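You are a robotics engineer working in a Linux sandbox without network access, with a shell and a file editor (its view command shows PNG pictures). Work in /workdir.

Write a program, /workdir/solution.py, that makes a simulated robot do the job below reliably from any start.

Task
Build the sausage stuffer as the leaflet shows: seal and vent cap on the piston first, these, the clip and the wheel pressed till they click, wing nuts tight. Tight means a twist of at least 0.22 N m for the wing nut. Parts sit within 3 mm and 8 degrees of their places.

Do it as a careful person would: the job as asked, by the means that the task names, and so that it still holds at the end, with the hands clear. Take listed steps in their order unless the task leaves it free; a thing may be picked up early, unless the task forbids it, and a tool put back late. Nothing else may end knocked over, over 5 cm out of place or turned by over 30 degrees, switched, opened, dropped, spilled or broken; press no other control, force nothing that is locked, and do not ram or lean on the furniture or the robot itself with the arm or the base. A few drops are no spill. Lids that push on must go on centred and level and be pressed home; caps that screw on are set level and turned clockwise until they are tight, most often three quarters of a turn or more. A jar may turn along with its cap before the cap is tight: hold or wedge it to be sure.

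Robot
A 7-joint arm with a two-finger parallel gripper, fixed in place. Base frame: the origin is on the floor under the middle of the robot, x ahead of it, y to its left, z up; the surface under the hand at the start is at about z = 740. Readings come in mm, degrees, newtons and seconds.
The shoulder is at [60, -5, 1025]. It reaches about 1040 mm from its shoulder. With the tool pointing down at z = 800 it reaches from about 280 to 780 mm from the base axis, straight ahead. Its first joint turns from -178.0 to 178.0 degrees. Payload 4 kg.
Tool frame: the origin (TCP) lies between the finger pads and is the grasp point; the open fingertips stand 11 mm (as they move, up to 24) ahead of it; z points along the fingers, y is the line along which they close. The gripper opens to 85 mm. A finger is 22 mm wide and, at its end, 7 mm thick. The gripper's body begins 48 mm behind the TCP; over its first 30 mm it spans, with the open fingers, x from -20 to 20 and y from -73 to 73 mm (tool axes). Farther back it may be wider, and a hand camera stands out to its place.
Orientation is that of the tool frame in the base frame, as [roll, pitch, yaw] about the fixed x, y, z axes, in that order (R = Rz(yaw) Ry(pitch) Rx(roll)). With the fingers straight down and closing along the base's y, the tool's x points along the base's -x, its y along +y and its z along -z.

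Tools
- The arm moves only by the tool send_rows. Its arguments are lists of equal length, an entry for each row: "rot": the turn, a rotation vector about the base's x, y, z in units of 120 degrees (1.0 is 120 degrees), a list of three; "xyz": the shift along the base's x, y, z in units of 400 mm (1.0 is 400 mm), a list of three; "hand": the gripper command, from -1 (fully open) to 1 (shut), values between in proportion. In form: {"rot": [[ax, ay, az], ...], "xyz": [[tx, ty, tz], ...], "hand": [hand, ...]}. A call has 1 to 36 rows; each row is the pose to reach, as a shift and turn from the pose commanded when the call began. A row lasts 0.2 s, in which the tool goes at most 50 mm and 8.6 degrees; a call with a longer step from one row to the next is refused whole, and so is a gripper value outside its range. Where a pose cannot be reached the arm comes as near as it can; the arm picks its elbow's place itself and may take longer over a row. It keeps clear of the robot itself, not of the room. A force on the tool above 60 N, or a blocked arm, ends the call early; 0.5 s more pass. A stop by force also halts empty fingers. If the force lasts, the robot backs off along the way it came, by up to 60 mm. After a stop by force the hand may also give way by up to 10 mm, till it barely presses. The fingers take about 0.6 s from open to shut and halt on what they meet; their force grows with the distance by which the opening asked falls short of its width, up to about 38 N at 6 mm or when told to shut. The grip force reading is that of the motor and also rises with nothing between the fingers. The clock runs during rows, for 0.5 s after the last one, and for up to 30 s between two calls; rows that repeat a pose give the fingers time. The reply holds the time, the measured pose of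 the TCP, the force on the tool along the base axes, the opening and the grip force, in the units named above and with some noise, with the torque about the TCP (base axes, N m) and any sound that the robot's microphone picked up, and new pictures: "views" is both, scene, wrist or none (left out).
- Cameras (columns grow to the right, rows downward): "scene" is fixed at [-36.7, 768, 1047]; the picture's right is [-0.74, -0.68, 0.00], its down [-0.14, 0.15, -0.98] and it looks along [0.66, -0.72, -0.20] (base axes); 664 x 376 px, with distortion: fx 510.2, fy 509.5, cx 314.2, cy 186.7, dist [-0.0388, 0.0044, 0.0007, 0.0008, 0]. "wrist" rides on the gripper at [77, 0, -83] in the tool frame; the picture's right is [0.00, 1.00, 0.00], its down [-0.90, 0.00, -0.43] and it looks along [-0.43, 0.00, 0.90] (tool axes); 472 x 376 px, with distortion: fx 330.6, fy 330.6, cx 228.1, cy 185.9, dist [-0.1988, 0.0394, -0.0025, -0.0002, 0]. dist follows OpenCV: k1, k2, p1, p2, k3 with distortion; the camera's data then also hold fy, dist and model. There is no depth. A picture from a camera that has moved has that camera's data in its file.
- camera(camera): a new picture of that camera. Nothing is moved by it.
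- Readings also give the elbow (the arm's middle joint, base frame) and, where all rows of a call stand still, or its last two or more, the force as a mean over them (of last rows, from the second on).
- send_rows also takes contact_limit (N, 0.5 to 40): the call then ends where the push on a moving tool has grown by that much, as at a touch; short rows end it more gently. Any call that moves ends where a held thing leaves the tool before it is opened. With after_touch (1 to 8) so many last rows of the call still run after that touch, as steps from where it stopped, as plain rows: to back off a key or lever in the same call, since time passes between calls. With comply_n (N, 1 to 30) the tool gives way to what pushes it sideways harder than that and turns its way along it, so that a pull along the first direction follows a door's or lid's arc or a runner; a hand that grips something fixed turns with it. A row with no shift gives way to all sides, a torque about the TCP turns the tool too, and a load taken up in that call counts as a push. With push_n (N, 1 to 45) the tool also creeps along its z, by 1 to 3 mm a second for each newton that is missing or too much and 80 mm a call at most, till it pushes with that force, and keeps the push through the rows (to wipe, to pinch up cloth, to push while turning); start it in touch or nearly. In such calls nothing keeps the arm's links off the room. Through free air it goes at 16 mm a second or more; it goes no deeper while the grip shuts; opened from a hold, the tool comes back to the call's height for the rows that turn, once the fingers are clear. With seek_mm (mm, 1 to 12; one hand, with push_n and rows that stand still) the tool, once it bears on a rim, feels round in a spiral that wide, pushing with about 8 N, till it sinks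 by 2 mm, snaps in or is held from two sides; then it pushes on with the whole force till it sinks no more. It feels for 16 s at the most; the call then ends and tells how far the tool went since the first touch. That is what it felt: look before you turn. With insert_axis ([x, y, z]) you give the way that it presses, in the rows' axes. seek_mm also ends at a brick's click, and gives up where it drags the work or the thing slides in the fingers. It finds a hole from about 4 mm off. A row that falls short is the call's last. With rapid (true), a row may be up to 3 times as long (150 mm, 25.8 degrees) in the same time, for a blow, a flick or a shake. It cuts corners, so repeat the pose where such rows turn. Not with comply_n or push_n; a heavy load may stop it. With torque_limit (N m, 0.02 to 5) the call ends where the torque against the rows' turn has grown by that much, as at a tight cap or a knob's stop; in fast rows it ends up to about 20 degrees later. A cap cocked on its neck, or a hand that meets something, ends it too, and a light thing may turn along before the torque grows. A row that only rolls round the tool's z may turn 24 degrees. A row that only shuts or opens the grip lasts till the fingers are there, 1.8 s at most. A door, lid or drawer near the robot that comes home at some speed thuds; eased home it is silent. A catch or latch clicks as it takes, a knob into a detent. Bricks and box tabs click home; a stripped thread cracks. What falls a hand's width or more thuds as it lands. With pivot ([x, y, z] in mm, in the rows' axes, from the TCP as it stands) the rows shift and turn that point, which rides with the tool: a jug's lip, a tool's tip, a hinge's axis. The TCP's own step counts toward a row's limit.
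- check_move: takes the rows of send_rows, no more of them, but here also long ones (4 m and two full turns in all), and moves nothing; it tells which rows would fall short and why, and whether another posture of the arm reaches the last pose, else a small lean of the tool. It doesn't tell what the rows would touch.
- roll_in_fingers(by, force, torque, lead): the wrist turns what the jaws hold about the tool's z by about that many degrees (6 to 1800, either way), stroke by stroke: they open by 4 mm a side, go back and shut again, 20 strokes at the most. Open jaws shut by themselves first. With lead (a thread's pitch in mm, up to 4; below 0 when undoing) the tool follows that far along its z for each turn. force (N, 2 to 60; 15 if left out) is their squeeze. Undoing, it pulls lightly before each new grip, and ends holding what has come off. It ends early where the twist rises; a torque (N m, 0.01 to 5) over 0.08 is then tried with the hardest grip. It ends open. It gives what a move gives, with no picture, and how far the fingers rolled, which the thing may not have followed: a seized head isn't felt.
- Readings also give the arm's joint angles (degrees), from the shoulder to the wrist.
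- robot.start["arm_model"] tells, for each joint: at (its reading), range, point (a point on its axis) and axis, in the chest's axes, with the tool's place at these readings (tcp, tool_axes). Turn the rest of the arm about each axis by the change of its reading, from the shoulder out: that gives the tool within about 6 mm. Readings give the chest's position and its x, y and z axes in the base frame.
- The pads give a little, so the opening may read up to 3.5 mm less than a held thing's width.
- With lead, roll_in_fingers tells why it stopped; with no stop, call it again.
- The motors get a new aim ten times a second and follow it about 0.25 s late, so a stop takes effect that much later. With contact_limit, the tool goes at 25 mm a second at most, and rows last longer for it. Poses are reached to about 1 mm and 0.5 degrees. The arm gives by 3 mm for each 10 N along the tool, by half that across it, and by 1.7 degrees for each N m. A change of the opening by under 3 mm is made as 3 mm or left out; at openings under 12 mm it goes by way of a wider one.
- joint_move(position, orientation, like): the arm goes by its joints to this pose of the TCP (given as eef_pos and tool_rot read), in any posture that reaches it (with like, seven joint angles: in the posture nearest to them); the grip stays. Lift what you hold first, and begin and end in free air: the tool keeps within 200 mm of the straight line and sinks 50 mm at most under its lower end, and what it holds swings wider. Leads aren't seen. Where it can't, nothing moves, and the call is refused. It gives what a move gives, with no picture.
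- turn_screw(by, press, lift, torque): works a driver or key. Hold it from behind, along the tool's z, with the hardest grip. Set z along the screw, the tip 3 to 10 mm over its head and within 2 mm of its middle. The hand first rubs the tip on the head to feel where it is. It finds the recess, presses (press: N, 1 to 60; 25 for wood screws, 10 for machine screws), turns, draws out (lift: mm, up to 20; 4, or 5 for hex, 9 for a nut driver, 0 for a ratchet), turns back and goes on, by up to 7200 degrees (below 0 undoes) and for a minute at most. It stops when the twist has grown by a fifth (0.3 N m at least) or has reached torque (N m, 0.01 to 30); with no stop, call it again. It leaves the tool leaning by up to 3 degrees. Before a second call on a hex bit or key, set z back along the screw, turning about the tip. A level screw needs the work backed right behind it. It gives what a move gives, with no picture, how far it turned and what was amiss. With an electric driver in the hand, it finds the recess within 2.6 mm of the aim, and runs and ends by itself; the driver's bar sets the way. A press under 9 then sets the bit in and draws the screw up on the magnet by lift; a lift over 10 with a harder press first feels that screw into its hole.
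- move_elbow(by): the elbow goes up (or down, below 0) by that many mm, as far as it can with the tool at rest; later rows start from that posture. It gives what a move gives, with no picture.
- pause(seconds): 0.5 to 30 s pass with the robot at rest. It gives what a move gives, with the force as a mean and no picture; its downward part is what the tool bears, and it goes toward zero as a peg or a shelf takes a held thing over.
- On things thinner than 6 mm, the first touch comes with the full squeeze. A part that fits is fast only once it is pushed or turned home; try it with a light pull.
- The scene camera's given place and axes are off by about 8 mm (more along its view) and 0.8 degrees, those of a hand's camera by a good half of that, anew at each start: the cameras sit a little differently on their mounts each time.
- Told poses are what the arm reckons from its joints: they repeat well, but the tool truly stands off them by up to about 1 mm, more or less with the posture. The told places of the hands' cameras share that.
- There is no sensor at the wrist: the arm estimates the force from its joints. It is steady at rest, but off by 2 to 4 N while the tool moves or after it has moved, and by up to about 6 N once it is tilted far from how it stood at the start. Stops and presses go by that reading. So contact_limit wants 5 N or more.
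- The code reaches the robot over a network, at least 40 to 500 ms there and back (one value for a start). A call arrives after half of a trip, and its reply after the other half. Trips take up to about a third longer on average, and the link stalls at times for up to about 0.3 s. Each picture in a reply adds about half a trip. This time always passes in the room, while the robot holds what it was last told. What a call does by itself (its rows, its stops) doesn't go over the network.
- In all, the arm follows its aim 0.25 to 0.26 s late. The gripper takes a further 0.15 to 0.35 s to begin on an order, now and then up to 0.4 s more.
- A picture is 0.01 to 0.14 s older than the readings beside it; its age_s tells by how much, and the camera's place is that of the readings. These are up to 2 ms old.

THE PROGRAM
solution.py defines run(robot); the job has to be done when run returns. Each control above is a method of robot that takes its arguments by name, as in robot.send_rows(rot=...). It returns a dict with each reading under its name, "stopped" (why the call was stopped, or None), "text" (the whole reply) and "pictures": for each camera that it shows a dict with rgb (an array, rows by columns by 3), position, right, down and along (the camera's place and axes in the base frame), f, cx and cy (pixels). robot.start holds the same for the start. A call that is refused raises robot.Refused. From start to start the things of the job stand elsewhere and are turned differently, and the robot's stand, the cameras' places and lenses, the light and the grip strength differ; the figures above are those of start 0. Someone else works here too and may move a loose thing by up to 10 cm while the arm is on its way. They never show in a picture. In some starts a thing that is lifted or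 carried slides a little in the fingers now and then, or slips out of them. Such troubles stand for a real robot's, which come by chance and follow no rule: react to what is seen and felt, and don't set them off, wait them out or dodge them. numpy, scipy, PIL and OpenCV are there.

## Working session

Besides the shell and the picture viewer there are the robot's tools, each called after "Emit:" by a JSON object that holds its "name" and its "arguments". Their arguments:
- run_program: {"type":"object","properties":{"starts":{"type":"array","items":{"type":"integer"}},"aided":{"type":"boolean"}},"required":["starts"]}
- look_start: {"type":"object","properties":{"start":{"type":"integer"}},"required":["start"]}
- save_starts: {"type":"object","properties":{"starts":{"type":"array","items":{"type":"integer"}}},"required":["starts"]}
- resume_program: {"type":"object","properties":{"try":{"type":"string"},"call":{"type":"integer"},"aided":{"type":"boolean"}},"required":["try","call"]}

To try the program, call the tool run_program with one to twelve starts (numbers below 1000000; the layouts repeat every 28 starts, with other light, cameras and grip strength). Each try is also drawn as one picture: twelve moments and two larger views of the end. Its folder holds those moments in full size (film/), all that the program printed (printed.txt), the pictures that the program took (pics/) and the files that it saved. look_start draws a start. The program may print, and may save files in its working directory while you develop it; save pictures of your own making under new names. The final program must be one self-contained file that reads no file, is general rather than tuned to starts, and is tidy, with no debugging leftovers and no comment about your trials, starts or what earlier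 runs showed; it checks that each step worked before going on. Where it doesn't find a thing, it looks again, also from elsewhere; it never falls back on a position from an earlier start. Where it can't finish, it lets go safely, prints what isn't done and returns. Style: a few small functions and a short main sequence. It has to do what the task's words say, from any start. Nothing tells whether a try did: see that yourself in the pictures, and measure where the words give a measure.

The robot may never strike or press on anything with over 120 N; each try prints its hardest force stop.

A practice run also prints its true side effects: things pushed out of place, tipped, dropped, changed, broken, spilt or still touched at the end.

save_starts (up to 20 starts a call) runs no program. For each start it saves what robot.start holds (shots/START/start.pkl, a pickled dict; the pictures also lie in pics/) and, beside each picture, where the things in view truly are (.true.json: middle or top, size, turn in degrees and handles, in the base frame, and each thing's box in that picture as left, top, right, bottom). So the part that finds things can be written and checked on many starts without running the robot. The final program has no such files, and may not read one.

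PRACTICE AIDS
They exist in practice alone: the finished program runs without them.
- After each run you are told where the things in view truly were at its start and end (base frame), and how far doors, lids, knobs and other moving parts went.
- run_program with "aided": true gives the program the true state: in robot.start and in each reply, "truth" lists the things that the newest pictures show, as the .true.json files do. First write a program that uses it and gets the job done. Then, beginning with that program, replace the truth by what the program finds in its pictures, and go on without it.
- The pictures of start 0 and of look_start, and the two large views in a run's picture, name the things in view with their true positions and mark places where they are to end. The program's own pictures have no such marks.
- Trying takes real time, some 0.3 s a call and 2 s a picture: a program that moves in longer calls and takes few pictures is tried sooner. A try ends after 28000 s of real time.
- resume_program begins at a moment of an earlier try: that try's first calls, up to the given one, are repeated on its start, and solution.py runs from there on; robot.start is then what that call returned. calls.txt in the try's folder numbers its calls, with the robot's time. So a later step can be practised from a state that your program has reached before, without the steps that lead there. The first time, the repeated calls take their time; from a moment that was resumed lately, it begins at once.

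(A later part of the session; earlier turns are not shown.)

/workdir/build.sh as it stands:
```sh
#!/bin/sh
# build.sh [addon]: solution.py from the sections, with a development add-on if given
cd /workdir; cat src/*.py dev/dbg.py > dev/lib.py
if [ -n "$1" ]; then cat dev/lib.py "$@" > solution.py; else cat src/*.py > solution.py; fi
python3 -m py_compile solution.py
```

```bash
cd /workdir && cat src/g_scene.py src/h_fitter.py src/i_main.py
```

```text
# ---------------------------------------------------------------- keeping track of the parts

FAN = [(460, -15), (460, 10), (460, 35), (460, 58), (700, 50), (700, 33), (700, 16), (700, -1), (700, -18)]
STAND_VIEWS = [(290, 90, 20), (290, 0, 0), (250, 0, 55), (250, -60, 45), (290, -90, 20)]
SEEN = 0.22                              # the least match at which a part counts as seen


class Scene:
    """What the hand camera has shown of the table."""

    def __init__(self, arm):
        self.arm, self.mount, self.table = arm, np.eye(4), None
        self.clutter = np.full(CELLS, TABLE, np.float32)
        self.poses, self.fitted = {}, ()                     # of the loose parts; the parts that sit on their hosts

    def mesh(self, part):
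        return joined(part, self.fitted)

    def things(self, *left_out):
        return {part: (self.mesh(part), pose) for part, pose in self.poses.items() if part not in left_out}

    def room(self, *left_out, fixed=()):
        return Room(self.clutter, self.things(*left_out), set(KIT) - {STAND, *fixed})

    def hemmed(self, part, stand):
        """Tells whether the hand could not get at the part once the stuffer, at that pose, is built up to it."""
        room = Room(self.clutter, {STAND: (joined(STAND, tuple(KIT[1:KIT.index(part)])), stand)}, ())
        return np.isinf(room.gripping(part, self.poses[part], [*part.grips, *part.spares]).min())

    def shoot(self):
        shot = Shot(self.arm.picture(), self.arm.pose, self.arm.gap)
        shot.camera = shot.camera @ self.mount
        return shot

    def look(self, target, distance, yaw, tilt):
        self.arm.rise()
        self.arm.grip(OPEN)
        self.arm.travel(viewpoint(self.room(), target, distance, yaw, tilt))
        return self.shoot()

    def sweep(self, offset):
        """Pictures from high above, all over the table."""
        self.arm.rise()
        self.arm.grip(OPEN)
        shots = []
        for radius, angle in FAN:
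            below = frame((*SHOULDER[:2], TABLE), (0, 0, angle + offset)) @ frame((radius, 0, 0))
            self.arm.travel(below @ hand(0, 25) @ frame(-LENS - LENS_AXIS * 430))
            shots.append(self.shoot())
        return shots

    def adjust(self, shots):
        """Corrects the camera's place, in these and all later pictures, by what they show of the stand."""
        self.poses[STAND], error, match = calibrate(self.poses[STAND], shots)
        if match < 0.4:
            raise Trouble('the stand is not seen clearly')
        self.mount = self.mount @ error
        for shot in shots:
            shot.camera = shot.camera @ error

    def begin(self, attempt):
        """Finds the stand, sets the camera right by it, and finds the other parts."""
        shots = self.sweep(4 * attempt)
        self.table, self.poses = table_colour(shots), {}
        self.poses[STAND] = max((calibrate(pose, shots) for pose, _ in spot(STAND, shots, [], self.table)),
                                key=lambda found: found[2])[0]
        self.adjust(shots)
        self.survey(shots)
        self.adjust(shots + [self.look(put(self.poses[STAND], (0, -10, 60)), *view) for view in STAND_VIEWS])

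    def survey(self, shots):
        """Finds the loose parts anew, and what else is on the table."""
        self.poses = {STAND: self.poses[STAND]}
        for part in BARREL, PISTON, CROSSHEAD, SEAL, WHEEL, NOZZLE, CLIP, CAP, *NUTS:
            if part not in self.fitted:
                self.locate(part, shots, self.poses[STAND][:3, 3], 520)
        self.clutter = chart(shots, self.things().values(), self.table)

    def locate(self, part, shots, middle, radius):
        """Searches the pictures for the part, around the middle; tells whether it is there."""
        others, found = self.things(part).values(), []
        for pose, fill in spot(part, shots, others, self.table, middle, radius):
            if fill > 0.4:
                pose, match = align(self.mesh(part), pose, shots, others)
                found += [(fill + match, pose)] * bool(fill + match > 0.9)
        if found:
            self.poses[part] = max(found, key=lambda entry: entry[0])[1]
        return bool(found)

    def refine(self, part, shots, spread=SLIDING):
        pose, match = align(self.mesh(part), self.poses[part], shots, self.things(part).values(), spread)
        if match < SEEN:
            raise Trouble(f'the {part.name} is not where it was')
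        self.poses[part] = pose

    def glimpse(self, part):
        """A close picture of the part, if it is still at or near its last known place."""
        for distance in (230, 400) * (part in self.poses):
            middle = np.minimum(put(self.poses[part], part.mesh.bounds.mean(0)), (np.inf, np.inf, TABLE + 25))
            shot = self.look(middle, distance, 0, 30)
            if self.locate(part, [shot], middle, 130):
                return shot

    def find(self, part):
        """Takes a close look at the part, searching the table for it if need be."""
        if not (shot := self.glimpse(part)):
            self.survey(self.sweep(np.random.uniform(-8, 8)))
            if not (shot := self.glimpse(part)):
                raise Trouble(f'the {part.name} is nowhere to be seen')
        middle = put(self.poses[part], (0, 0, 8))
        if part is CAP:
            yaw = (heading(*self.poses[part][:, 2]) - heading(*middle - SHOULDER) + 90) % 180 - 90
            self.refine(part, shots := [shot] + [self.look(middle, 170, yaw, tilt) for tilt in (-15, 65)])
            ends = self.poses[part], self.poses[part] @ frame((0, 0, 16), (180, 0, 0))
            self.poses[part] = max(ends, key=lambda pose: hollow(pose, shots))
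        elif part.mark:
            self.refine(part, shots := [shot] + [self.look(middle, 250, 0, tilt) for tilt in (-10, 60)])
            self.poses[part] = orient(part, self.poses[part], shots, self.things(part).values())
            self.refine(part, shots, (2, 2, 0, 0, 0, 2))

    def confirm(self, part, seat):
        """Tells whether the part is seen on that seat: from where the hand is, or else from elsewhere."""
        self.fitted = tuple(other for other in self.fitted if other is not part)
        self.poses[part] = pose = up(self.poses[part.host], part.short) @ seat
        for view in (None, (230, 0, 40), (230, 50, 15)):
            shot = self.look(put(pose, part.mesh.corners.mean(0)), *view) if view else self.shoot()
            if align(self.mesh(part), pose, [shot], self.things(part).values(), (1, 1, 5, 1, 1, 5))[1] > SEEN:
                self.fitted += (part,)
                break
        del self.poses[part]
        return part in self.fitted
# ---------------------------------------------------------------- handling the parts

NUDGES = [(0, 0, 0), (0, 0, 0), (1.2, 0, 0), (-1.2, 0, 0), (0, 1.2, 0), (0, -1.2, 0)]
TIGHT = 0.4                              # N m: what the task asks for, and a margin for the noise of the reading


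class Fitter:
    """Carries the parts to their seats and fastens them."""

    def __init__(self, robot):
        self.arm = Arm(robot)
        self.scene = Scene(self.arm)
        self.part = self.held = self.origin = None           # the part in hand, its pose there, and where it was taken
        self.seats, self.clicked = {}, set()                 # where parts were let go on their hosts; those that clicked

    def take(self, part, grip):
        """Shuts the fingers on the part."""
        arm, scene = self.arm, self.scene
        arm.rise()
        arm.grip(grip.width + SLACK)
        arm.travel(up(scene.poses[part] @ grip.pose, 50))
        scene.refine(part, [scene.shoot()], (20, 20, 0, 0, 0, 1 if part.mark else 10))
        goal = scene.poses[part] @ grip.pose
        arm.move(up(goal, 12), contact_limit=12)
        arm.move(goal, within=0.6, contact_limit=10)
        arm.grip(grip.width - 8)
        if abs(arm.gap - grip.width) > 3.5:
            raise Trouble(f'the fingers missed the {part.name}')

    def pick(self, part, grip):
        self.take(part, grip)
        self.part, self.held, self.origin = part, inv(grip.pose), self.scene.poses[part]
        self.arm.load = put(self.held, part.mesh.bounds)

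    def sight(self):
        """Measures how the part sits in the fingers, and returns the picture."""
        shot = self.scene.shoot()
        pose, match = align(self.scene.mesh(self.part), shot.tool @ self.held, [shot], [], SLIPPING, shot.tool)
        if match < SEEN:
            raise Trouble(f'the {self.part.name} has shifted in the fingers')
        self.scene.poses[self.part], self.held = pose, inv(shot.tool) @ pose
        return shot

    def release(self):
        self.part = self.arm.load = None
        self.arm.grip(self.arm.gap + 10)
        self.arm.move(up(self.arm.pose, 50))

    def set_down(self, pose):
        self.arm.travel(up(pose @ inv(self.held), 14))
        self.arm.lower(17)
        self.arm.shift((0, 0, 0.7, 0, 0, 0))
        self.scene.poses[self.part] = pose
        self.release()

    def recover(self):
        """Puts back what the hand holds, or notes where it fell, and gets clear."""
        if self.arm.load is not None:
            self.set_down(self.origin)
        elif self.part:
            self.scene.poses[self.part] = frame((*self.arm.pose[:2, 3], TABLE)) @ self.part.rest
            self.part = None
        else:
            self.arm.grip(self.arm.gap + 10)
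        self.arm.rise()

    def shelve(self, part, use=None, waiting=()):
        """Moves the part to a free place, lying so that use(room, pose) is low; or else what keeps the hand from it."""
        room, grips = self.scene.room(part, fixed=waiting), [*part.grips, *part.spares]
        costs = room.gripping(part, self.scene.poses[part], grips)
        if costs.min() >= BLOCKED:
            grip = cheapest(grips, costs, f'the {part.name} cannot be gripped')
            return self.clear(room.hits(reach_of(self.scene.poses[part] @ grip.pose, grip.width + SLACK)), *waiting, part)
        grips, costs = zip(*((grip, cost) for grip, cost in zip(grips, costs) if cost < BLOCKED))
        use = use or (lambda room, pose: room.gripping(part, pose, part.grips).min())
        options = []
        for point in islice(room.spots(part, put(within_reach(self.scene.poses[STAND]), (0, -25, 0))), 10):
            for pose in (frame(point, (0, 0, yaw)) @ part.rest for yaw in ROUND):
                if (later := use(room, pose)) < BLOCKED:
                    totals = 2 * later + room.gripping(part, pose, grips) + costs
                    options += [(totals.min(), pose, grips[totals.argmin()])] * bool(totals.min() < BLOCKED)
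            if any(option[0] < 5 for option in options):
                break
        _, pose, grip = cheapest(options, [option[0] for option in options], f'there is no place for the {part.name}')
        self.pick(part, grip)
        self.set_down(pose)

    def clear(self, blockers, *waiting):
        """Moves the first of these parts out of the way."""
        self.scene.find(blockers[0])
        self.shelve(blockers[0], waiting=waiting)

    def draw_stand(self, attempt):
        """Slides the stand toward the robot if the hand cannot work straight down on it, and makes room around it."""
        scene = self.scene
        if attempt:
            scene.find(STAND)
        for _ in range(10):
            start, room = scene.poses[STAND], scene.room(STAND)
            step = change(start, end := within_reach(start))
            if hemmed := [part for part in scene.things(STAND) if scene.hemmed(part, end)]:
                self.clear(hemmed)
                continue
            if norm(step) < 1:
                return
            costs = scene.room().gripping(STAND, start, STAND.grips) + room.gripping(STAND, end, STAND.grips)
            grip = cheapest(STAND.grips, costs, 'the stand cannot be gripped')
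            body = np.vstack([STAND.mesh.surface(3), reach_of(grip.pose, grip.width + SLACK)])
            swept = np.vstack([put(moved(start, step * share), body) for share in np.linspace(0, 1 + 10 / norm(step), 8)])
            if blockers := [part for part in room.hits(swept) if part]:
                self.clear(blockers)
                continue
            self.take(STAND, grip)
            self.arm.move(moved(self.arm.pose, step), pace=5)
            self.release()
            scene.poses[STAND] = end
            scene.find(STAND)
        raise Trouble('there is still no room to work')

    def fetch(self, part):
        """Picks the part up with a grip that can seat it, making room first if need be; returns its seat."""
        scene, host = self.scene, part.host
        for _ in range(7):
            if host is not STAND:
                scene.find(host)
            scene.find(part)
            room = scene.room(part, fixed=[host])
            seating = room.seating(part, scene.poses[host])
            costs = seating + room.gripping(part, scene.poses[part], part.grips)
            if costs.min() < BLOCKED:
                way, grip = np.unravel_index(costs.argmin(), costs.shape)
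                self.pick(part, part.grips[grip])
                return seats(part)[way]
            if seating.min() < BLOCKED:
                self.shelve(part, lambda room, pose: (seating + room.gripping(part, pose, part.grips)).min())
            elif host is not STAND:
                self.shelve(host, lambda room, pose: room.seating(SEAL, pose).min() + room.seating(CAP, pose).min())
            else:
                seat, grip = cheapest(list(product(seats(part), part.grips)), seating.ravel(), 'its seat is out of reach')
                self.clear(room.hits(reach_of(up(scene.poses[host], part.short) @ seat @ grip.pose, grip.width + 10)))
        raise Trouble('there is no room to take it')

    def insert(self, part, seat):
        """Lines the held part up over its seat and lowers it in; returns the force reading in free air."""
        arm, scene = self.arm, self.scene

        def goal(height):
            return up(scene.poses[part.host] @ seat @ inv(self.held), height)
        arm.travel(goal(part.hovers[0]))
        for attempt, nudge in enumerate(NUDGES):
            for height in part.hovers[-1 if attempt else 0:]:
                arm.move(goal(height))
                scene.refine(part.host, [self.sight()], (3, 3, 0, 0, 0, 0.5))
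            arm.move(frame(nudge) @ goal(height), within=0.4)
            free = arm.force
            arm.lower(height - part.short + 5)
            arm.bear(min(part.push, 8) or 3, free)
            if change(goal(0), arm.pose)[2] < part.jam:
                return free
            arm.move(up(arm.pose, 8))
        raise Trouble('it does not go in')

    def fit(self, part):
        """Brings the part to its seat and lets go of it there."""
        arm = self.arm
        seat, clicks = self.fetch(part), arm.clicks
        free = self.insert(part, seat)
        arm.load = None
        if part.push and arm.clicks == clicks:
            arm.bear(part.push, free)
        if part.short:
            arm.move(up(arm.pose, 1.5), within=1)
        else:
            arm.bear(1, free)
        self.release()
        if arm.clicks > clicks:
            self.clicked.add(part)
        self.seats[part] = seat

    def tamp(self, part):
        """Presses on the seated part with the fingertips until it clicks."""
        arm, scene, host = self.arm, self.scene, part.host
        press = cheapest(part.tamps, scene.room(fixed=KIT).tamping(part, scene.poses[host]), 'there is no room to press it')

        def goal(height):
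            return up(scene.poses[host] @ part.seat @ press.pose, height)
        arm.rise()
        arm.grip(press.width)
        arm.travel(goal(35))
        scene.refine(host, [scene.shoot()], (3, 3, 0, 0, 0, 0.5))
        arm.move(goal(9), within=0.5)
        free, clicks = arm.force, arm.clicks
        arm.lower(13)
        arm.bear(34, free)
        arm.move(goal(35))
        if arm.clicks == clicks:
            raise Trouble('it has not clicked')
        self.clicked.add(part)

    def tighten(self, nut):
        """Turns the nut down its stud, half a turn at a stroke, until it is tight."""
        arm, grip = self.arm, nut.grips[0]
        hold = up(self.scene.poses[STAND] @ self.seats[nut] @ grip.pose, 1)
        arm.grip(46)
        arm.travel(hold)
        for _ in range(24):
            arm.turn(-180 * ((160 - arm.angles[6]) // 180), 20)
            arm.move(hold @ spin(heading(*(inv(hold) @ arm.pose)[:, 0])), within=0.7)
            arm.grip(grip.width - 8)
            if arm.gap < grip.width - 4:
                raise Trouble('the fingers missed it')
            stop, torque = arm.turn(min(180, arm.angles[6] + 160), 8, torque_limit=0.45), arm.torque
            arm.grip(46)
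            if stop and torque - arm.torque > TIGHT:
                return arm.move(up(arm.pose, 50))
        raise Trouble('it does not get tight')

    def mount(self, part, attempt):
        """Seats the part, unless it already sits there, and fastens it."""
        if attempt:
            self.scene.find(part.host)
        if not (part in self.seats and self.scene.confirm(part, self.seats[part])):
            self.fit(part)
            if not self.scene.confirm(part, self.seats[part]):
                raise Trouble('it is not on its seat')
        if part.tamps and part not in self.clicked:
            self.tamp(part)
        if part in NUTS:
            self.tighten(part)


# ---------------------------------------------------------------- the job

def persist(fitter, name, step):
    """Tries a step a few times, getting clear after each failure; tells whether it worked."""
    for attempt in range(5):
        try:
            if attempt:
                fitter.recover()
            step(attempt)
            return True
        except (Trouble, fitter.arm.robot.Refused) as trouble:
            print(f'Trying to {name}: {trouble}.')
    return False


def run(robot):
    fitter = Fitter(robot)
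    steps = [(f'fit the {part.name}', partial(fitter.mount, part)) for part in KIT[1:]]
    steps.insert(2, ('bring the stand within reach', fitter.draw_stand))
    steps.insert(0, ('find the parts', fitter.scene.begin))
    while steps and persist(fitter, *steps[0]):
        del steps[0]
    persist(fitter, 'get clear', lambda attempt: fitter.recover())
    print('Not done: ' + ', '.join(name for name, _ in steps) + '.' if steps else 'The sausage stuffer is built.')
```

```bash
cd /workdir && cat dev/log.py dev/dbg.py res.sh dev/ed.py; ls tmp | head -50; ls runs/024_start0
```

```text
# ======== logging add-on
LOG=open('log.txt','w'); CTX=dict(depth=0,arm=None,fitter=None,n=0,truth=None,meta=[],loud=False,locating=0)
def log(*a):
    print('%4d %6.0f'%(CTX['n'],CTX['arm'].reply['t'] if CTX['arm'] else 0),' '*CTX['depth']+' '.join(map(str,a)),file=LOG,flush=True)
def brief(a):
    if isinstance(a,Part): return a.name+(str(NUTS.index(a)) if a in NUTS else '')
    if isinstance(a,np.ndarray) and a.shape==(4,4): return fmt(a)
    if isinstance(a,Grip): return 'grip(%.0f)'%a.width
    if isinstance(a,(int,float,bool,np.floating,np.bool_)): return '%.4g'%a
    if isinstance(a,np.ndarray) and a.size<7: return vec(a)
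    return ''
def trace(cls,name,loud=False,result=False):
    f=getattr(cls,name)
    def g(self,*a,**k):
        if cls is Fitter: CTX['fitter']=self
        log(name,*map(brief,a)); CTX['depth']+=1; was=CTX['loud']; CTX['loud']=loud or was; t=time.process_time()
        try:
            r=f(self,*a,**k)
            if result: log('->',brief(r))
            return r
        except Trouble as e:
            if not getattr(e,'told',0): log('TROUBLE',e); e.told=1
            raise
        finally: CTX['depth']-=1; CTX['loud']=was
    setattr(cls,name,g)
for n in 'take pick set_down recover shelve clear draw_stand fetch insert fit tamp tighten mount release'.split(): trace(Fitter,n)
for n in 'begin sweep find'.split(): trace(Scene,n)
trace(Scene,'confirm',result=True)
trace(Arm,'bear',True); trace(Arm,'lower',True); trace(Arm,'turn',True)
_note=Arm.note
def note(self,o):
    CTX['arm']=self
    try: return _note(self,o)
    finally:
        if CTX['loud'] or o['stopped'] or o.get('heard'): log('.',fmt(self.pose),'F',vec(self.force),'Tz %.2f'%o['ft_torque'][2],'gap',o['finger_gap'],o.get('heard',''),(o['stopped'] or '')[:50])
Arm.note=note
class Enough(Exception): pass
class Counted:
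    def __init__(self,robot): self.r=robot; self.start=robot.start; self.Refused=robot.Refused
    def __getattr__(self,name):
        def f(**k):
            CTX['n']+=1
            if CTX['n']>LIMIT: raise Enough
            try: o=getattr(self.r,name)(**k)
            except self.Refused as e: log('REFUSED',name,e,k if name=='joint_move' else '',vec(CTX['arm'].angles)); raise
            if name=='camera': CTX['truth']=o.get('truth')
            return o
        return f
def versus(part,pose):
    c=[t for t in CTX['truth'] or [] if t['name']==TRUE_NAME[part.name]]
    if not c: return ''
    b=part.mesh.bounds.mean(0); m=put(pose,b); t=min(c,key=lambda t:norm(m-t['centre']))
    return 'est-true %s yaw %.0f/%.0f tilt %s'%(vec(m-t['centre']),heading(*pose[:,0]),t['yaw'],t['tilt'])
def owner(mesh):
    sc=CTX['fitter'].scene if CTX['fitter'] else None
    return next((p for p in KIT if p.mesh is mesh or sc and sc.mesh(p) is mesh),None)
_align=align
def align(mesh,pose,shots,others,*a,**k):
    new,m=_align(mesh,pose,shots,others,*a,**k); p=owner(mesh)
    if not CTX['locating']:
        log('align',brief(p),'d',vec(change(pose,new)),'m %.2f'%m,fmt(new),versus(p,new))
        snap(shots,mesh,new,others,p)
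    else: CTX['cands'].append('%.2f+%.2f'%(CTX['fill'],m))
    return new,m
def snap(shots,mesh,new,others,p):
    sc=CTX['fitter'].scene
    if len(shots)<4: cv2.imwrite('v%04d_%s.jpg'%(CTX['n'],brief(p).replace(' ','')),np.hstack([overlay(s,[(mesh,new)],others) for s in shots]),[cv2.IMWRITE_JPEG_QUALITY,88])
_spot=spot
def spot(*a):
    for pose,fill in _spot(*a):
        CTX['fill']=fill
        if fill<=.4 and CTX['locating']: CTX['cands'].append('%.2f'%fill)
        yield pose,fill
_locate=Scene.locate
def locate(self,part,shots,*a):
    CTX['locating']=1; CTX['cands']=[]; old=self.poses.get(part)
    r=_locate(self,part,shots,*a); CTX['locating']=0
    log('locate',brief(part),' '.join(CTX['cands']),*([fmt(self.poses[part]),versus(part,self.poses[part]) if len(shots)==1 else ''] if r else ['NOT FOUND']))
    if r: snap(shots,self.mesh(part),self.poses[part],self.things(part).values(),part)
    return r
Scene.locate=locate
_hollow=hollow
def hollow(pose,shots):
    r=_hollow(pose,shots); log('hollow %.2f'%r,fmt(pose)); return r
_cal=calibrate
def calibrate(pose,shots):
    r=_cal(pose,shots); log('calibrate',fmt(r[0]),vec(change(np.eye(4),r[1])),'m %.2f'%r[2]); return r
_shoot=Scene.shoot
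def shoot(self):
    s=_shoot(self); f=CTX['fitter']
    CTX['meta'].append(dict(n=CTX['n'],pic={k:v for k,v in s.picture.items() if k!='rgb'},tool=s.tool,gap=self.arm.gap,mount=self.mount,table=self.table,truth=CTX['truth'],
        poses={KIT.index(p):T for p,T in self.poses.items()},fitted=[KIT.index(p) for p in self.fitted],held=f.held,part=KIT.index(f.part) if f.part else None))
    pickle.dump(CTX['meta'],open('meta.pkl','wb'))
    return s
Scene.shoot=shoot
_init=Fitter.__init__
def init(self,robot):
    CTX['fitter']=self; _init(self,robot)
    if STATE:
        sc=self.scene; S=pickle.loads(zlib.decompress(base64.b64decode(STATE))); CTX['n']=CTX['from']=S['n']
        sc.mount,sc.table,sc.clutter=S['mount'],S['table'],np.float32(S['clutter']).repeat(2,0).repeat(2,1); sc.poses={KIT[k]:T for k,T in S['poses'].items()}
        sc.fitted=tuple(KIT[k] for k in S['fitted']); self.seats={KIT[k]:T for k,T in S['seats'].items()}; self.clicked={KIT[k] for k in S['clicked']}; self.arm.opening=S['opening']; CTX['skip']=S['step']
Fitter.__init__=init
_persist=persist
def persist(fitter,name,step):
    sc=fitter.scene; CTX['step']=CTX.get('step',-1)+1
    if CTX['step']<CTX.get('skip',0): return True
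    pickle.dump(dict(step=CTX['step'],n=CTX['n'],mount=sc.mount,table=sc.table,clutter=np.uint16(sc.clutter[::2,::2]),poses={KIT.index(p):T for p,T in sc.poses.items()},fitted=[KIT.index(p) for p in sc.fitted],
        seats={KIT.index(p):T for p,T in fitter.seats.items()},clicked=[KIT.index(p) for p in fitter.clicked],opening=fitter.arm.opening),open('state_%04d.pkl'%CTX['n'],'wb'))
    log('=====',name,'cpu %.0f'%time.process_time())
    return _persist(fitter,name,step)
import zlib,base64,warnings; warnings.filterwarnings('ignore',message='Gimbal')
LIMIT=1500; STATE=None; _run=run
def run(robot):
    try: _run(Counted(robot))
    except Enough: print('cut at the call limit')
    log('end cpu %.0f'%time.process_time())


# ======== development helpers
import pickle, time, json, sys
TRUE_NAME={'stand':'stuffer stand','piston':'stuffer piston','seal':'piston seal','vent cap':'vent cap','barrel':'stuffer barrel','nozzle':'stuffing nozzle','clip':'nozzle clip','crosshead':'stuffer crosshead','wing nut':'wing nut','wheel':'hand wheel'}
def true_poses(T):
    out={}
    for p in KIT:
        c=[t for t in T if t['name']==TRUE_NAME[p.name]]
        if p in NUTS: c=sorted(c,key=lambda t:t['centre'][1])[NUTS.index(p):]
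        if not c: continue
        t=c[0]; off={'stand':9,'barrel':5.5,'nozzle':33.7}.get(p.name,0)
        out[p]=frame((*t['centre'][:2],TABLE),(0,0,t['yaw']))@frame((0,off,0))@p.rest
    return out
def true_clutter(T):
    H=np.full(CELLS,TABLE,np.float32)
    for t in T:
        if t['name']=='stuffer stand':
            x,y=(np.array(t['centre'][:2])-CORNER).astype(int); H[x+150:x+300,y-215:y+215]=1005
        elif t['name'] not in TRUE_NAME.values() and t['name']!='leaflet':
            x,y=(np.array(t['centre'][:2])-CORNER).astype(int); r=int(max(t['size'][:2])/2); H[x-r:x+r,max(0,y-r):max(0,y+r)]=t['foot_top_z'][1]
    return H
def fmt(T): return '[%.1f %.1f %.1f | %.1f %.1f %.1f]'%(*T[:3,3],*Rotation.from_matrix(T[:3,:3]).as_euler('xyz',degrees=True))
def vec(v,n=1): return '('+' '.join('%.*f'%(n,x) for x in v)+')'
def overlay(shot,things,others=(),scale=2):
    im=(255*(shot.picture['rgb'][:,:,::-1]/255.)**.75).astype(np.uint8); im=cv2.resize(im,None,fx=scale,fy=scale,interpolation=cv2.INTER_CUBIC)
    things=list(things)
    for k,(m,T) in enumerate(things):
        for u in shot.edges(m,T,list(others))[1]: cv2.circle(im,tuple(np.round((u+.5)*scale-.5).astype(int)),0,(255,255,0),2 if scale>2 else 1)
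    return im
def tile(ims,cols,f='/workdir/tmp/a.png'):
    H=max(i.shape[0] for i in ims);W=max(i.shape[1] for i in ims)
    ims=[np.pad(i,((0,H-i.shape[0]+2),(0,W-i.shape[1]+2),(0,0))) for i in ims]
    while len(ims)%cols: ims.append(np.zeros_like(ims[0]))
    cv2.imwrite(f,np.vstack([np.hstack(ims[i:i+cols]) for i in range(0,len(ims),cols)]))
#!/bin/sh
# res.sh state.pkl limit: a build that resumes from a saved state
cd /workdir; python3 -c "
import zlib,base64,sys
print('STATE=%r; LIMIT=$2'%base64.b64encode(zlib.compress(open('$1','rb').read())))" > tmp/state.py
./build.sh dev/log.py tmp/state.py $3
def sub(f,a,b,n=1):
    f='/workdir/src/'+f if '/' not in f else f
    s=open(f).read(); assert a in s,(f,a); open(f,'w').write(s.replace(a,b) if n==0 else s.replace(a,b,n))
1.txt
2.txt
a.png
b.png
lim.py
m0.png
m18.png
m27.png
m9.png
st.pkl
calls.txt
film
film.png
pics
printed.txt
solution.py
```

Emit:
{"name": "run_program", "arguments": {"starts": [0,1,4,11,13,2], "aided": true}}

```text
start 0: the program ran to its end; ended at 1565 s after 881 calls; force stops 0; side effects: none; picture: runs/025_start0/film.png
truly, at the start (base frame, mm): stuffer stand middle [606.0, 194.0, 824.0], turned -89.0 degrees; stuffer barrel middle [619.0, 444.0, 797.0], turned 85.0 degrees; stuffing nozzle middle [432.0, 255.0, 751.0], turned -78.0 degrees; stuffer piston middle [647.0, 24.0, 822.0], turned -140.0 degrees; stuffer crosshead middle [460.0, -1.0, 751.0], turned -132.0 degrees; nozzle clip middle [374.0, 342.0, 748.0], turned 55.0 degrees; piston seal middle [530.0, 352.0, 745.0], turned -66.0 degrees; vent cap middle [535.0, -75.0, 746.0], turned -151.0 degrees; wing nut middle [432.0, 155.0, 750.0], turned 88.0 degrees; wing nut middle [376.0, 202.0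, 750.0], turned -103.0 degrees; hand wheel middle [567.0, -19.0, 752.0], turned 125.0 degrees; yellow sprouting tier middle [466.0, -240.0, 761.0], turned 61.0 degrees; orange sprouting tier middle [641.0, -264.0, 761.0], turned 11.0 degrees; siphon cap middle [488.0, -378.0, 751.0], turned -89.0 degrees; wooden lid knob middle [418.0, -394.0, 754.0], turned -89.0 degrees
truly, at the end (base frame, mm): stuffer stand middle [603.0, 192.0, 824.0], turned -94.0 degrees; stuffer barrel middle [606.0, 192.0, 811.0], turned -93.0 degrees; stuffing nozzle middle [525.0, 198.0, 771.0], turned -94.0 degrees; stuffer piston middle [611.0, 192.0, 841.0], turned -100.0 degrees; stuffer crosshead middle [612.0, 192.0, 893.0], turned -94.0 degrees; nozzle clip middle [557.0, 196.0, 788.0], turned 85.0 degrees; piston seal middle [611.0, 192.0, 773.0], turned -20.0 degrees; vent cap middle [608.0, 173.0, 787.0], turned -97.0 degrees; wing nut middle [608.0, 130.0, 906.0], turned -40.0 degrees; wing nut middle [617.0, 254.0, 906.0], turned 62.0 degrees; hand wheel middle [611.0, 192.0, 924.0], turned 119.0 degrees; leaflet middle [853.0, 197.0, 873.0], turned -89.0 degrees
Trying to fit the barrel: the barrel is not where it was.
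Trying to fit the wing nut: it does not get tight.
The sausage stuffer is built.

start 1: the program ran to its end; ended at 1626 s after 789 calls; force stops 0; side effects: none; picture: runs/025_start1/film.png
truly, at the start (base frame, mm): stuffer stand middle [688.0, 218.0, 824.0], turned -69.0 degrees; stuffer barrel middle [750.0, 424.0, 797.0], turned 149.0 degrees; stuffing nozzle middle [506.0, 274.0, 751.0], turned -87.0 degrees; stuffer piston middle [718.0, 34.0, 822.0], turned -149.0 degrees; stuffer crosshead middle [532.0, 83.0, 751.0], turned -153.0 degrees; nozzle clip middle [464.0, 339.0, 748.0], turned -99.0 degrees; piston seal middle [587.0, 456.0, 745.0], turned 134.0 degrees; vent cap middle [780.0, -46.0, 746.0], turned 12.0 degrees; wing nut middle [478.0, 147.0, 750.0], turned -74.0 degrees; wing nut middle [436.0, -52.0, 750.0], turned -23.0 degrees; hand wheel middle [604.0, -2.0, 752.0], turned 9.0 degrees
truly, at the end (base frame, mm): stuffer stand middle [648.0, 204.0, 824.0], turned -69.0 degrees; stuffer barrel middle [651.0, 206.0, 811.0], turned -70.0 degrees; stuffing nozzle middle [575.0, 177.0, 771.0], turned -69.0 degrees; stuffer piston middle [657.0, 208.0, 841.0], turned -70.0 degrees; stuffer crosshead middle [656.0, 208.0, 893.0], turned -69.0 degrees; nozzle clip middle [605.0, 188.0, 788.0], turned -70.0 degrees; piston seal middle [657.0, 208.0, 773.0], turned 179.0 degrees; wing nut middle [679.0, 150.0, 906.0], turned 154.0 degrees; wing nut middle [634.0, 265.0, 906.0], turned -15.0 degrees; hand wheel middle [657.0, 208.0, 924.0], turned 25.0 degrees; leaflet middle [924.0, 197.0, 873.0], turned -89.0 degrees
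Trying to fit the crosshead: the crosshead is not where it was.
The sausage stuffer is built.

start 4: the program ran to its end; ended at 1543 s after 832 calls; force stops 0; side effects: none; picture: runs/025_start4/film.png
truly, at the start (base frame, mm): stuffer stand middle [537.0, 257.0, 824.0], turned -85.0 degrees; stuffer barrel middle [559.0, 513.0, 797.0], turned -140.0 degrees; stuffing nozzle middle [395.0, 337.0, 751.0], turned -88.0 degrees; stuffer piston middle [469.0, 30.0, 822.0], turned 25.0 degrees; stuffer crosshead middle [371.0, 69.0, 751.0], turned -119.0 degrees; nozzle clip middle [363.0, 397.0, 748.0], turned 48.0 degrees; piston seal middle [481.0, 440.0, 745.0], turned 13.0 degrees; vent cap middle [630.0, 77.0, 746.0], turned -150.0 degrees; wing nut middle [312.0, 507.0, 750.0], turned 105.0 degrees; wing nut middle [303.0, 237.0, 750.0], turned 54.0 degrees; hand wheel middle [320.0, -68.0, 752.0], turned 98.0 degrees; yellow sprouting tier middle [395.0, -169.0, 761.0], turned 61.0 degrees; orange sprouting tier middle [571.0, -194.0, 761.0], turned 11.0 degrees; siphon cap middle [417.0, -308.0, 751.0], turned -89.0 degrees; wooden lid knob middle [348.0, -324.0, 754.0], turned -89.0 degrees; siphon cap middle [418.0, -368.0, 751.0], turned -89.0 degrees
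truly, at the end (base frame, mm): stuffer stand middle [536.0, 258.0, 824.0], turned -87.0 degrees; stuffer barrel middle [540.0, 257.0, 811.0], turned -87.0 degrees; stuffing nozzle middle [458.0, 254.0, 771.0], turned -87.0 degrees; stuffer piston middle [545.0, 257.0, 841.0], turned -82.0 degrees; stuffer crosshead middle [544.0, 259.0, 893.0], turned 93.0 degrees; nozzle clip middle [490.0, 255.0, 788.0], turned -86.0 degrees; piston seal middle [545.0, 257.0, 773.0], turned -165.0 degrees; vent cap middle [548.0, 238.0, 787.0], turned -59.0 degrees; wing nut middle [541.0, 320.0, 906.0], turned -16.0 degrees; wing nut middle [549.0, 196.0, 906.0], turned -18.0 degrees; hand wheel middle [545.0, 258.0, 924.0], turned 7.0 degrees; leaflet middle [783.0, 268.0, 873.0], turned -89.0 degrees
The sausage stuffer is built.

start 11: the program ran to its end; ended at 1929 s after 1016 calls; force stops 0; side effects: none; picture: runs/025_start11/film.png
truly, at the start (base frame, mm): stuffer stand middle [601.0, 199.0, 824.0], turned -107.0 degrees; stuffer barrel middle [636.0, 439.0, 797.0], turned 137.0 degrees; stuffing nozzle middle [436.0, 134.0, 751.0], turned -91.0 degrees; stuffer piston middle [654.0, 31.0, 822.0], turned -140.0 degrees; stuffer crosshead middle [488.0, -21.0, 751.0], turned -122.0 degrees; nozzle clip middle [525.0, 381.0, 748.0], turned 175.0 degrees; piston seal middle [458.0, 315.0, 745.0], turned -53.0 degrees; vent cap middle [381.0, -147.0, 746.0], turned 116.0 degrees; wing nut middle [383.0, 397.0, 750.0], turned 135.0 degrees; wing nut middle [378.0, 21.0, 750.0], turned 113.0 degrees; hand wheel middle [753.0, -82.0, 752.0], turned 52.0 degrees; leaflet middle [854.0, 197.0, 873.0], turned -89.0 degrees
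truly, at the end (base frame, mm): stuffer stand middle [601.0, 199.0, 824.0], turned -108.0 degrees; stuffer barrel middle [604.0, 198.0, 811.0], turned -107.0 degrees; stuffing nozzle middle [526.0, 222.0, 771.0], turned -108.0 degrees; stuffer piston middle [608.0, 196.0, 841.0], turned -106.0 degrees; stuffer crosshead middle [609.0, 196.0, 893.0], turned -108.0 degrees; nozzle clip middle [557.0, 213.0, 788.0], turned 72.0 degrees; piston seal middle [608.0, 196.0, 773.0], turned -68.0 degrees; vent cap middle [603.0, 177.0, 787.0], turned -124.0 degrees; wing nut middle [591.0, 137.0, 906.0], turned -108.0 degrees; wing nut middle [628.0, 256.0, 906.0], turned -110.0 degrees; hand wheel middle [608.0, 196.0, 924.0], turned 63.0 degrees; leaflet middle [854.0, 197.0, 873.0], turned -89.0 degrees
Trying to fit the wing nut: it does not go in.
Trying to fit the wing nut: it does not go in.
Trying to fit the wing nut: it does not go in.
The sausage stuffer is built.

start 13: the program ran to its end; ended at 1259 s after 686 calls; force stops 0; side effects: none; picture: runs/025_start13/film.png
truly, at the start (base frame, mm): stuffer stand middle [676.0, 335.0, 824.0], turned -89.0 degrees; stuffer barrel middle [475.0, 519.0, 797.0], turned 113.0 degrees; stuffing nozzle middle [574.0, 465.0, 751.0], turned -85.0 degrees; stuffer piston middle [623.0, 49.0, 822.0], turned 27.0 degrees; stuffer crosshead middle [563.0, 187.0, 751.0], turned 176.0 degrees; nozzle clip middle [492.0, 409.0, 748.0], turned -102.0 degrees; piston seal middle [632.0, 588.0, 745.0], turned -40.0 degrees; vent cap middle [454.0, 286.0, 746.0], turned -75.0 degrees; wing nut middle [496.0, 319.0, 750.0], turned 117.0 degrees; wing nut middle [505.0, 84.0, 750.0], turned -17.0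 degrees; hand wheel middle [719.0, 119.0, 752.0], turned -30.0 degrees; yellow sprouting tier middle [537.0, -98.0, 761.0], turned 61.0 degrees; orange sprouting tier middle [712.0, -123.0, 761.0], turned 11.0 degrees
truly, at the end (base frame, mm): stuffer stand middle [610.0, 303.0, 824.0], turned -84.0 degrees; stuffer barrel middle [614.0, 304.0, 811.0], turned -86.0 degrees; stuffing nozzle middle [574.0, 455.0, 751.0], turned -79.0 degrees; stuffer piston middle [598.0, 30.0, 822.0], turned 119.0 degrees; stuffer crosshead middle [790.0, 13.0, 751.0], turned 150.0 degrees; nozzle clip middle [492.0, 409.0, 748.0], turned -102.0 degrees; piston seal middle [598.0, 30.0, 754.0], turned -23.0 degrees; vent cap middle [589.0, 47.0, 768.0], turned 100.0 degrees; wing nut middle [496.0, 319.0, 750.0], turned 117.0 degrees; wing nut middle [505.0, 84.0, 750.0], turned -17.0 degrees; hand wheel middle [719.0, 119.0, 752.0], turned -30.0 degrees; leaflet middle [924.0, 339.0, 873.0], turned -89.0 degrees
Trying to fit the nozzle: the nozzle has shifted in the fingers.
Trying to fit the nozzle: the nozzle has shifted in the fingers.
Trying to fit the nozzle: the nozzle has shifted in the fingers.
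Trying to fit the nozzle: it does not go in.
Trying to fit the nozzle: the nozzle has shifted in the fingers.
Not done: fit the nozzle, fit the clip, fit the piston, fit the crosshead, fit the wing nut, fit the wing nut, fit the wheel.

start 2: the program ran to its end; ended at 978 s after 537 calls; force stops 0; side effects: none; picture: runs/025_start2/film.png
truly, at the start (base frame, mm): stuffer stand middle [570.0, 229.0, 824.0], turned -89.0 degrees; stuffer barrel middle [622.0, 481.0, 797.0], turned -168.0 degrees; stuffing nozzle middle [434.0, 298.0, 751.0], turned -60.0 degrees; stuffer piston middle [665.0, -61.0, 822.0], turned -70.0 degrees; stuffer crosshead middle [477.0, 75.0, 751.0], turned 160.0 degrees; nozzle clip middle [345.0, 500.0, 748.0], turned 170.0 degrees; piston seal middle [463.0, 414.0, 745.0], turned 154.0 degrees; vent cap middle [352.0, 52.0, 746.0], turned 95.0 degrees; wing nut middle [395.0, -58.0, 750.0], turned 76.0 degrees; wing nut middle [341.0, 221.0, 750.0], turned -134.0 degrees; hand wheel middle [550.0, -95.0, 752.0], turned 28.0 degrees; yellow sprouting tier middle [431.0, -205.0, 761.0], turned 61.0 degrees; orange sprouting tier middle [606.0, -229.0, 761.0], turned 11.0 degrees; siphon cap middle [453.0, -343.0, 751.0], turned -89.0 degrees; wooden lid knob middle [383.0, -359.0, 754.0], turned -89.0 degrees; sprouter catch bowl middle [579.0, -401.0, 765.0], turned -89.0 degrees
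truly, at the end (base frame, mm): stuffer stand middle [570.0, 229.0, 824.0], turned -89.0 degrees; stuffer barrel middle [622.0, 481.0, 797.0], turned -168.0 degrees; stuffing nozzle middle [434.0, 298.0, 751.0], turned -60.0 degrees; stuffer piston middle [407.0, 411.0, 822.0], turned -77.0 degrees; stuffer crosshead middle [477.0, 75.0, 751.0], turned 160.0 degrees; nozzle clip middle [345.0, 500.0, 748.0], turned 170.0 degrees; piston seal middle [407.0, 411.0, 754.0], turned 106.0 degrees; vent cap middle [412.0, 392.0, 769.0], turned -105.0 degrees; wing nut middle [395.0, -58.0, 750.0], turned 76.0 degrees; wing nut middle [341.0, 221.0, 750.0], turned -134.0 degrees; hand wheel middle [550.0, -95.0, 752.0], turned 28.0 degrees; orange sprouting tier middle [606.0, -229.0, 761.0], turned 11.0 degrees; leaflet middle [827.0, -397.0, 873.0], turned -89.0 degrees; yellow sprouting tier middle [431.0, -205.0, 761.0], turned 61.0 degrees; sprouter catch bowl middle [579.0, -401.0, 765.0], turned -89.0 degrees; leaflet middle [818.0, 232.0, 873.0], turned -89.0 degrees
Trying to fit the vent cap: it slipped out of the fingers.
Trying to fit the vent cap: the vent cap is nowhere to be seen.
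Trying to fit the vent cap: the vent cap is nowhere to be seen.
Trying to fit the vent cap: the vent cap is nowhere to be seen.
Trying to fit the vent cap: the vent cap is nowhere to be seen.
Not done: fit the vent cap, bring the stand within reach, fit the barrel, fit the nozzle, fit the clip, fit the piston, fit the crosshead, fit the wing nut, fit the wing nut, fit the wheel.
```

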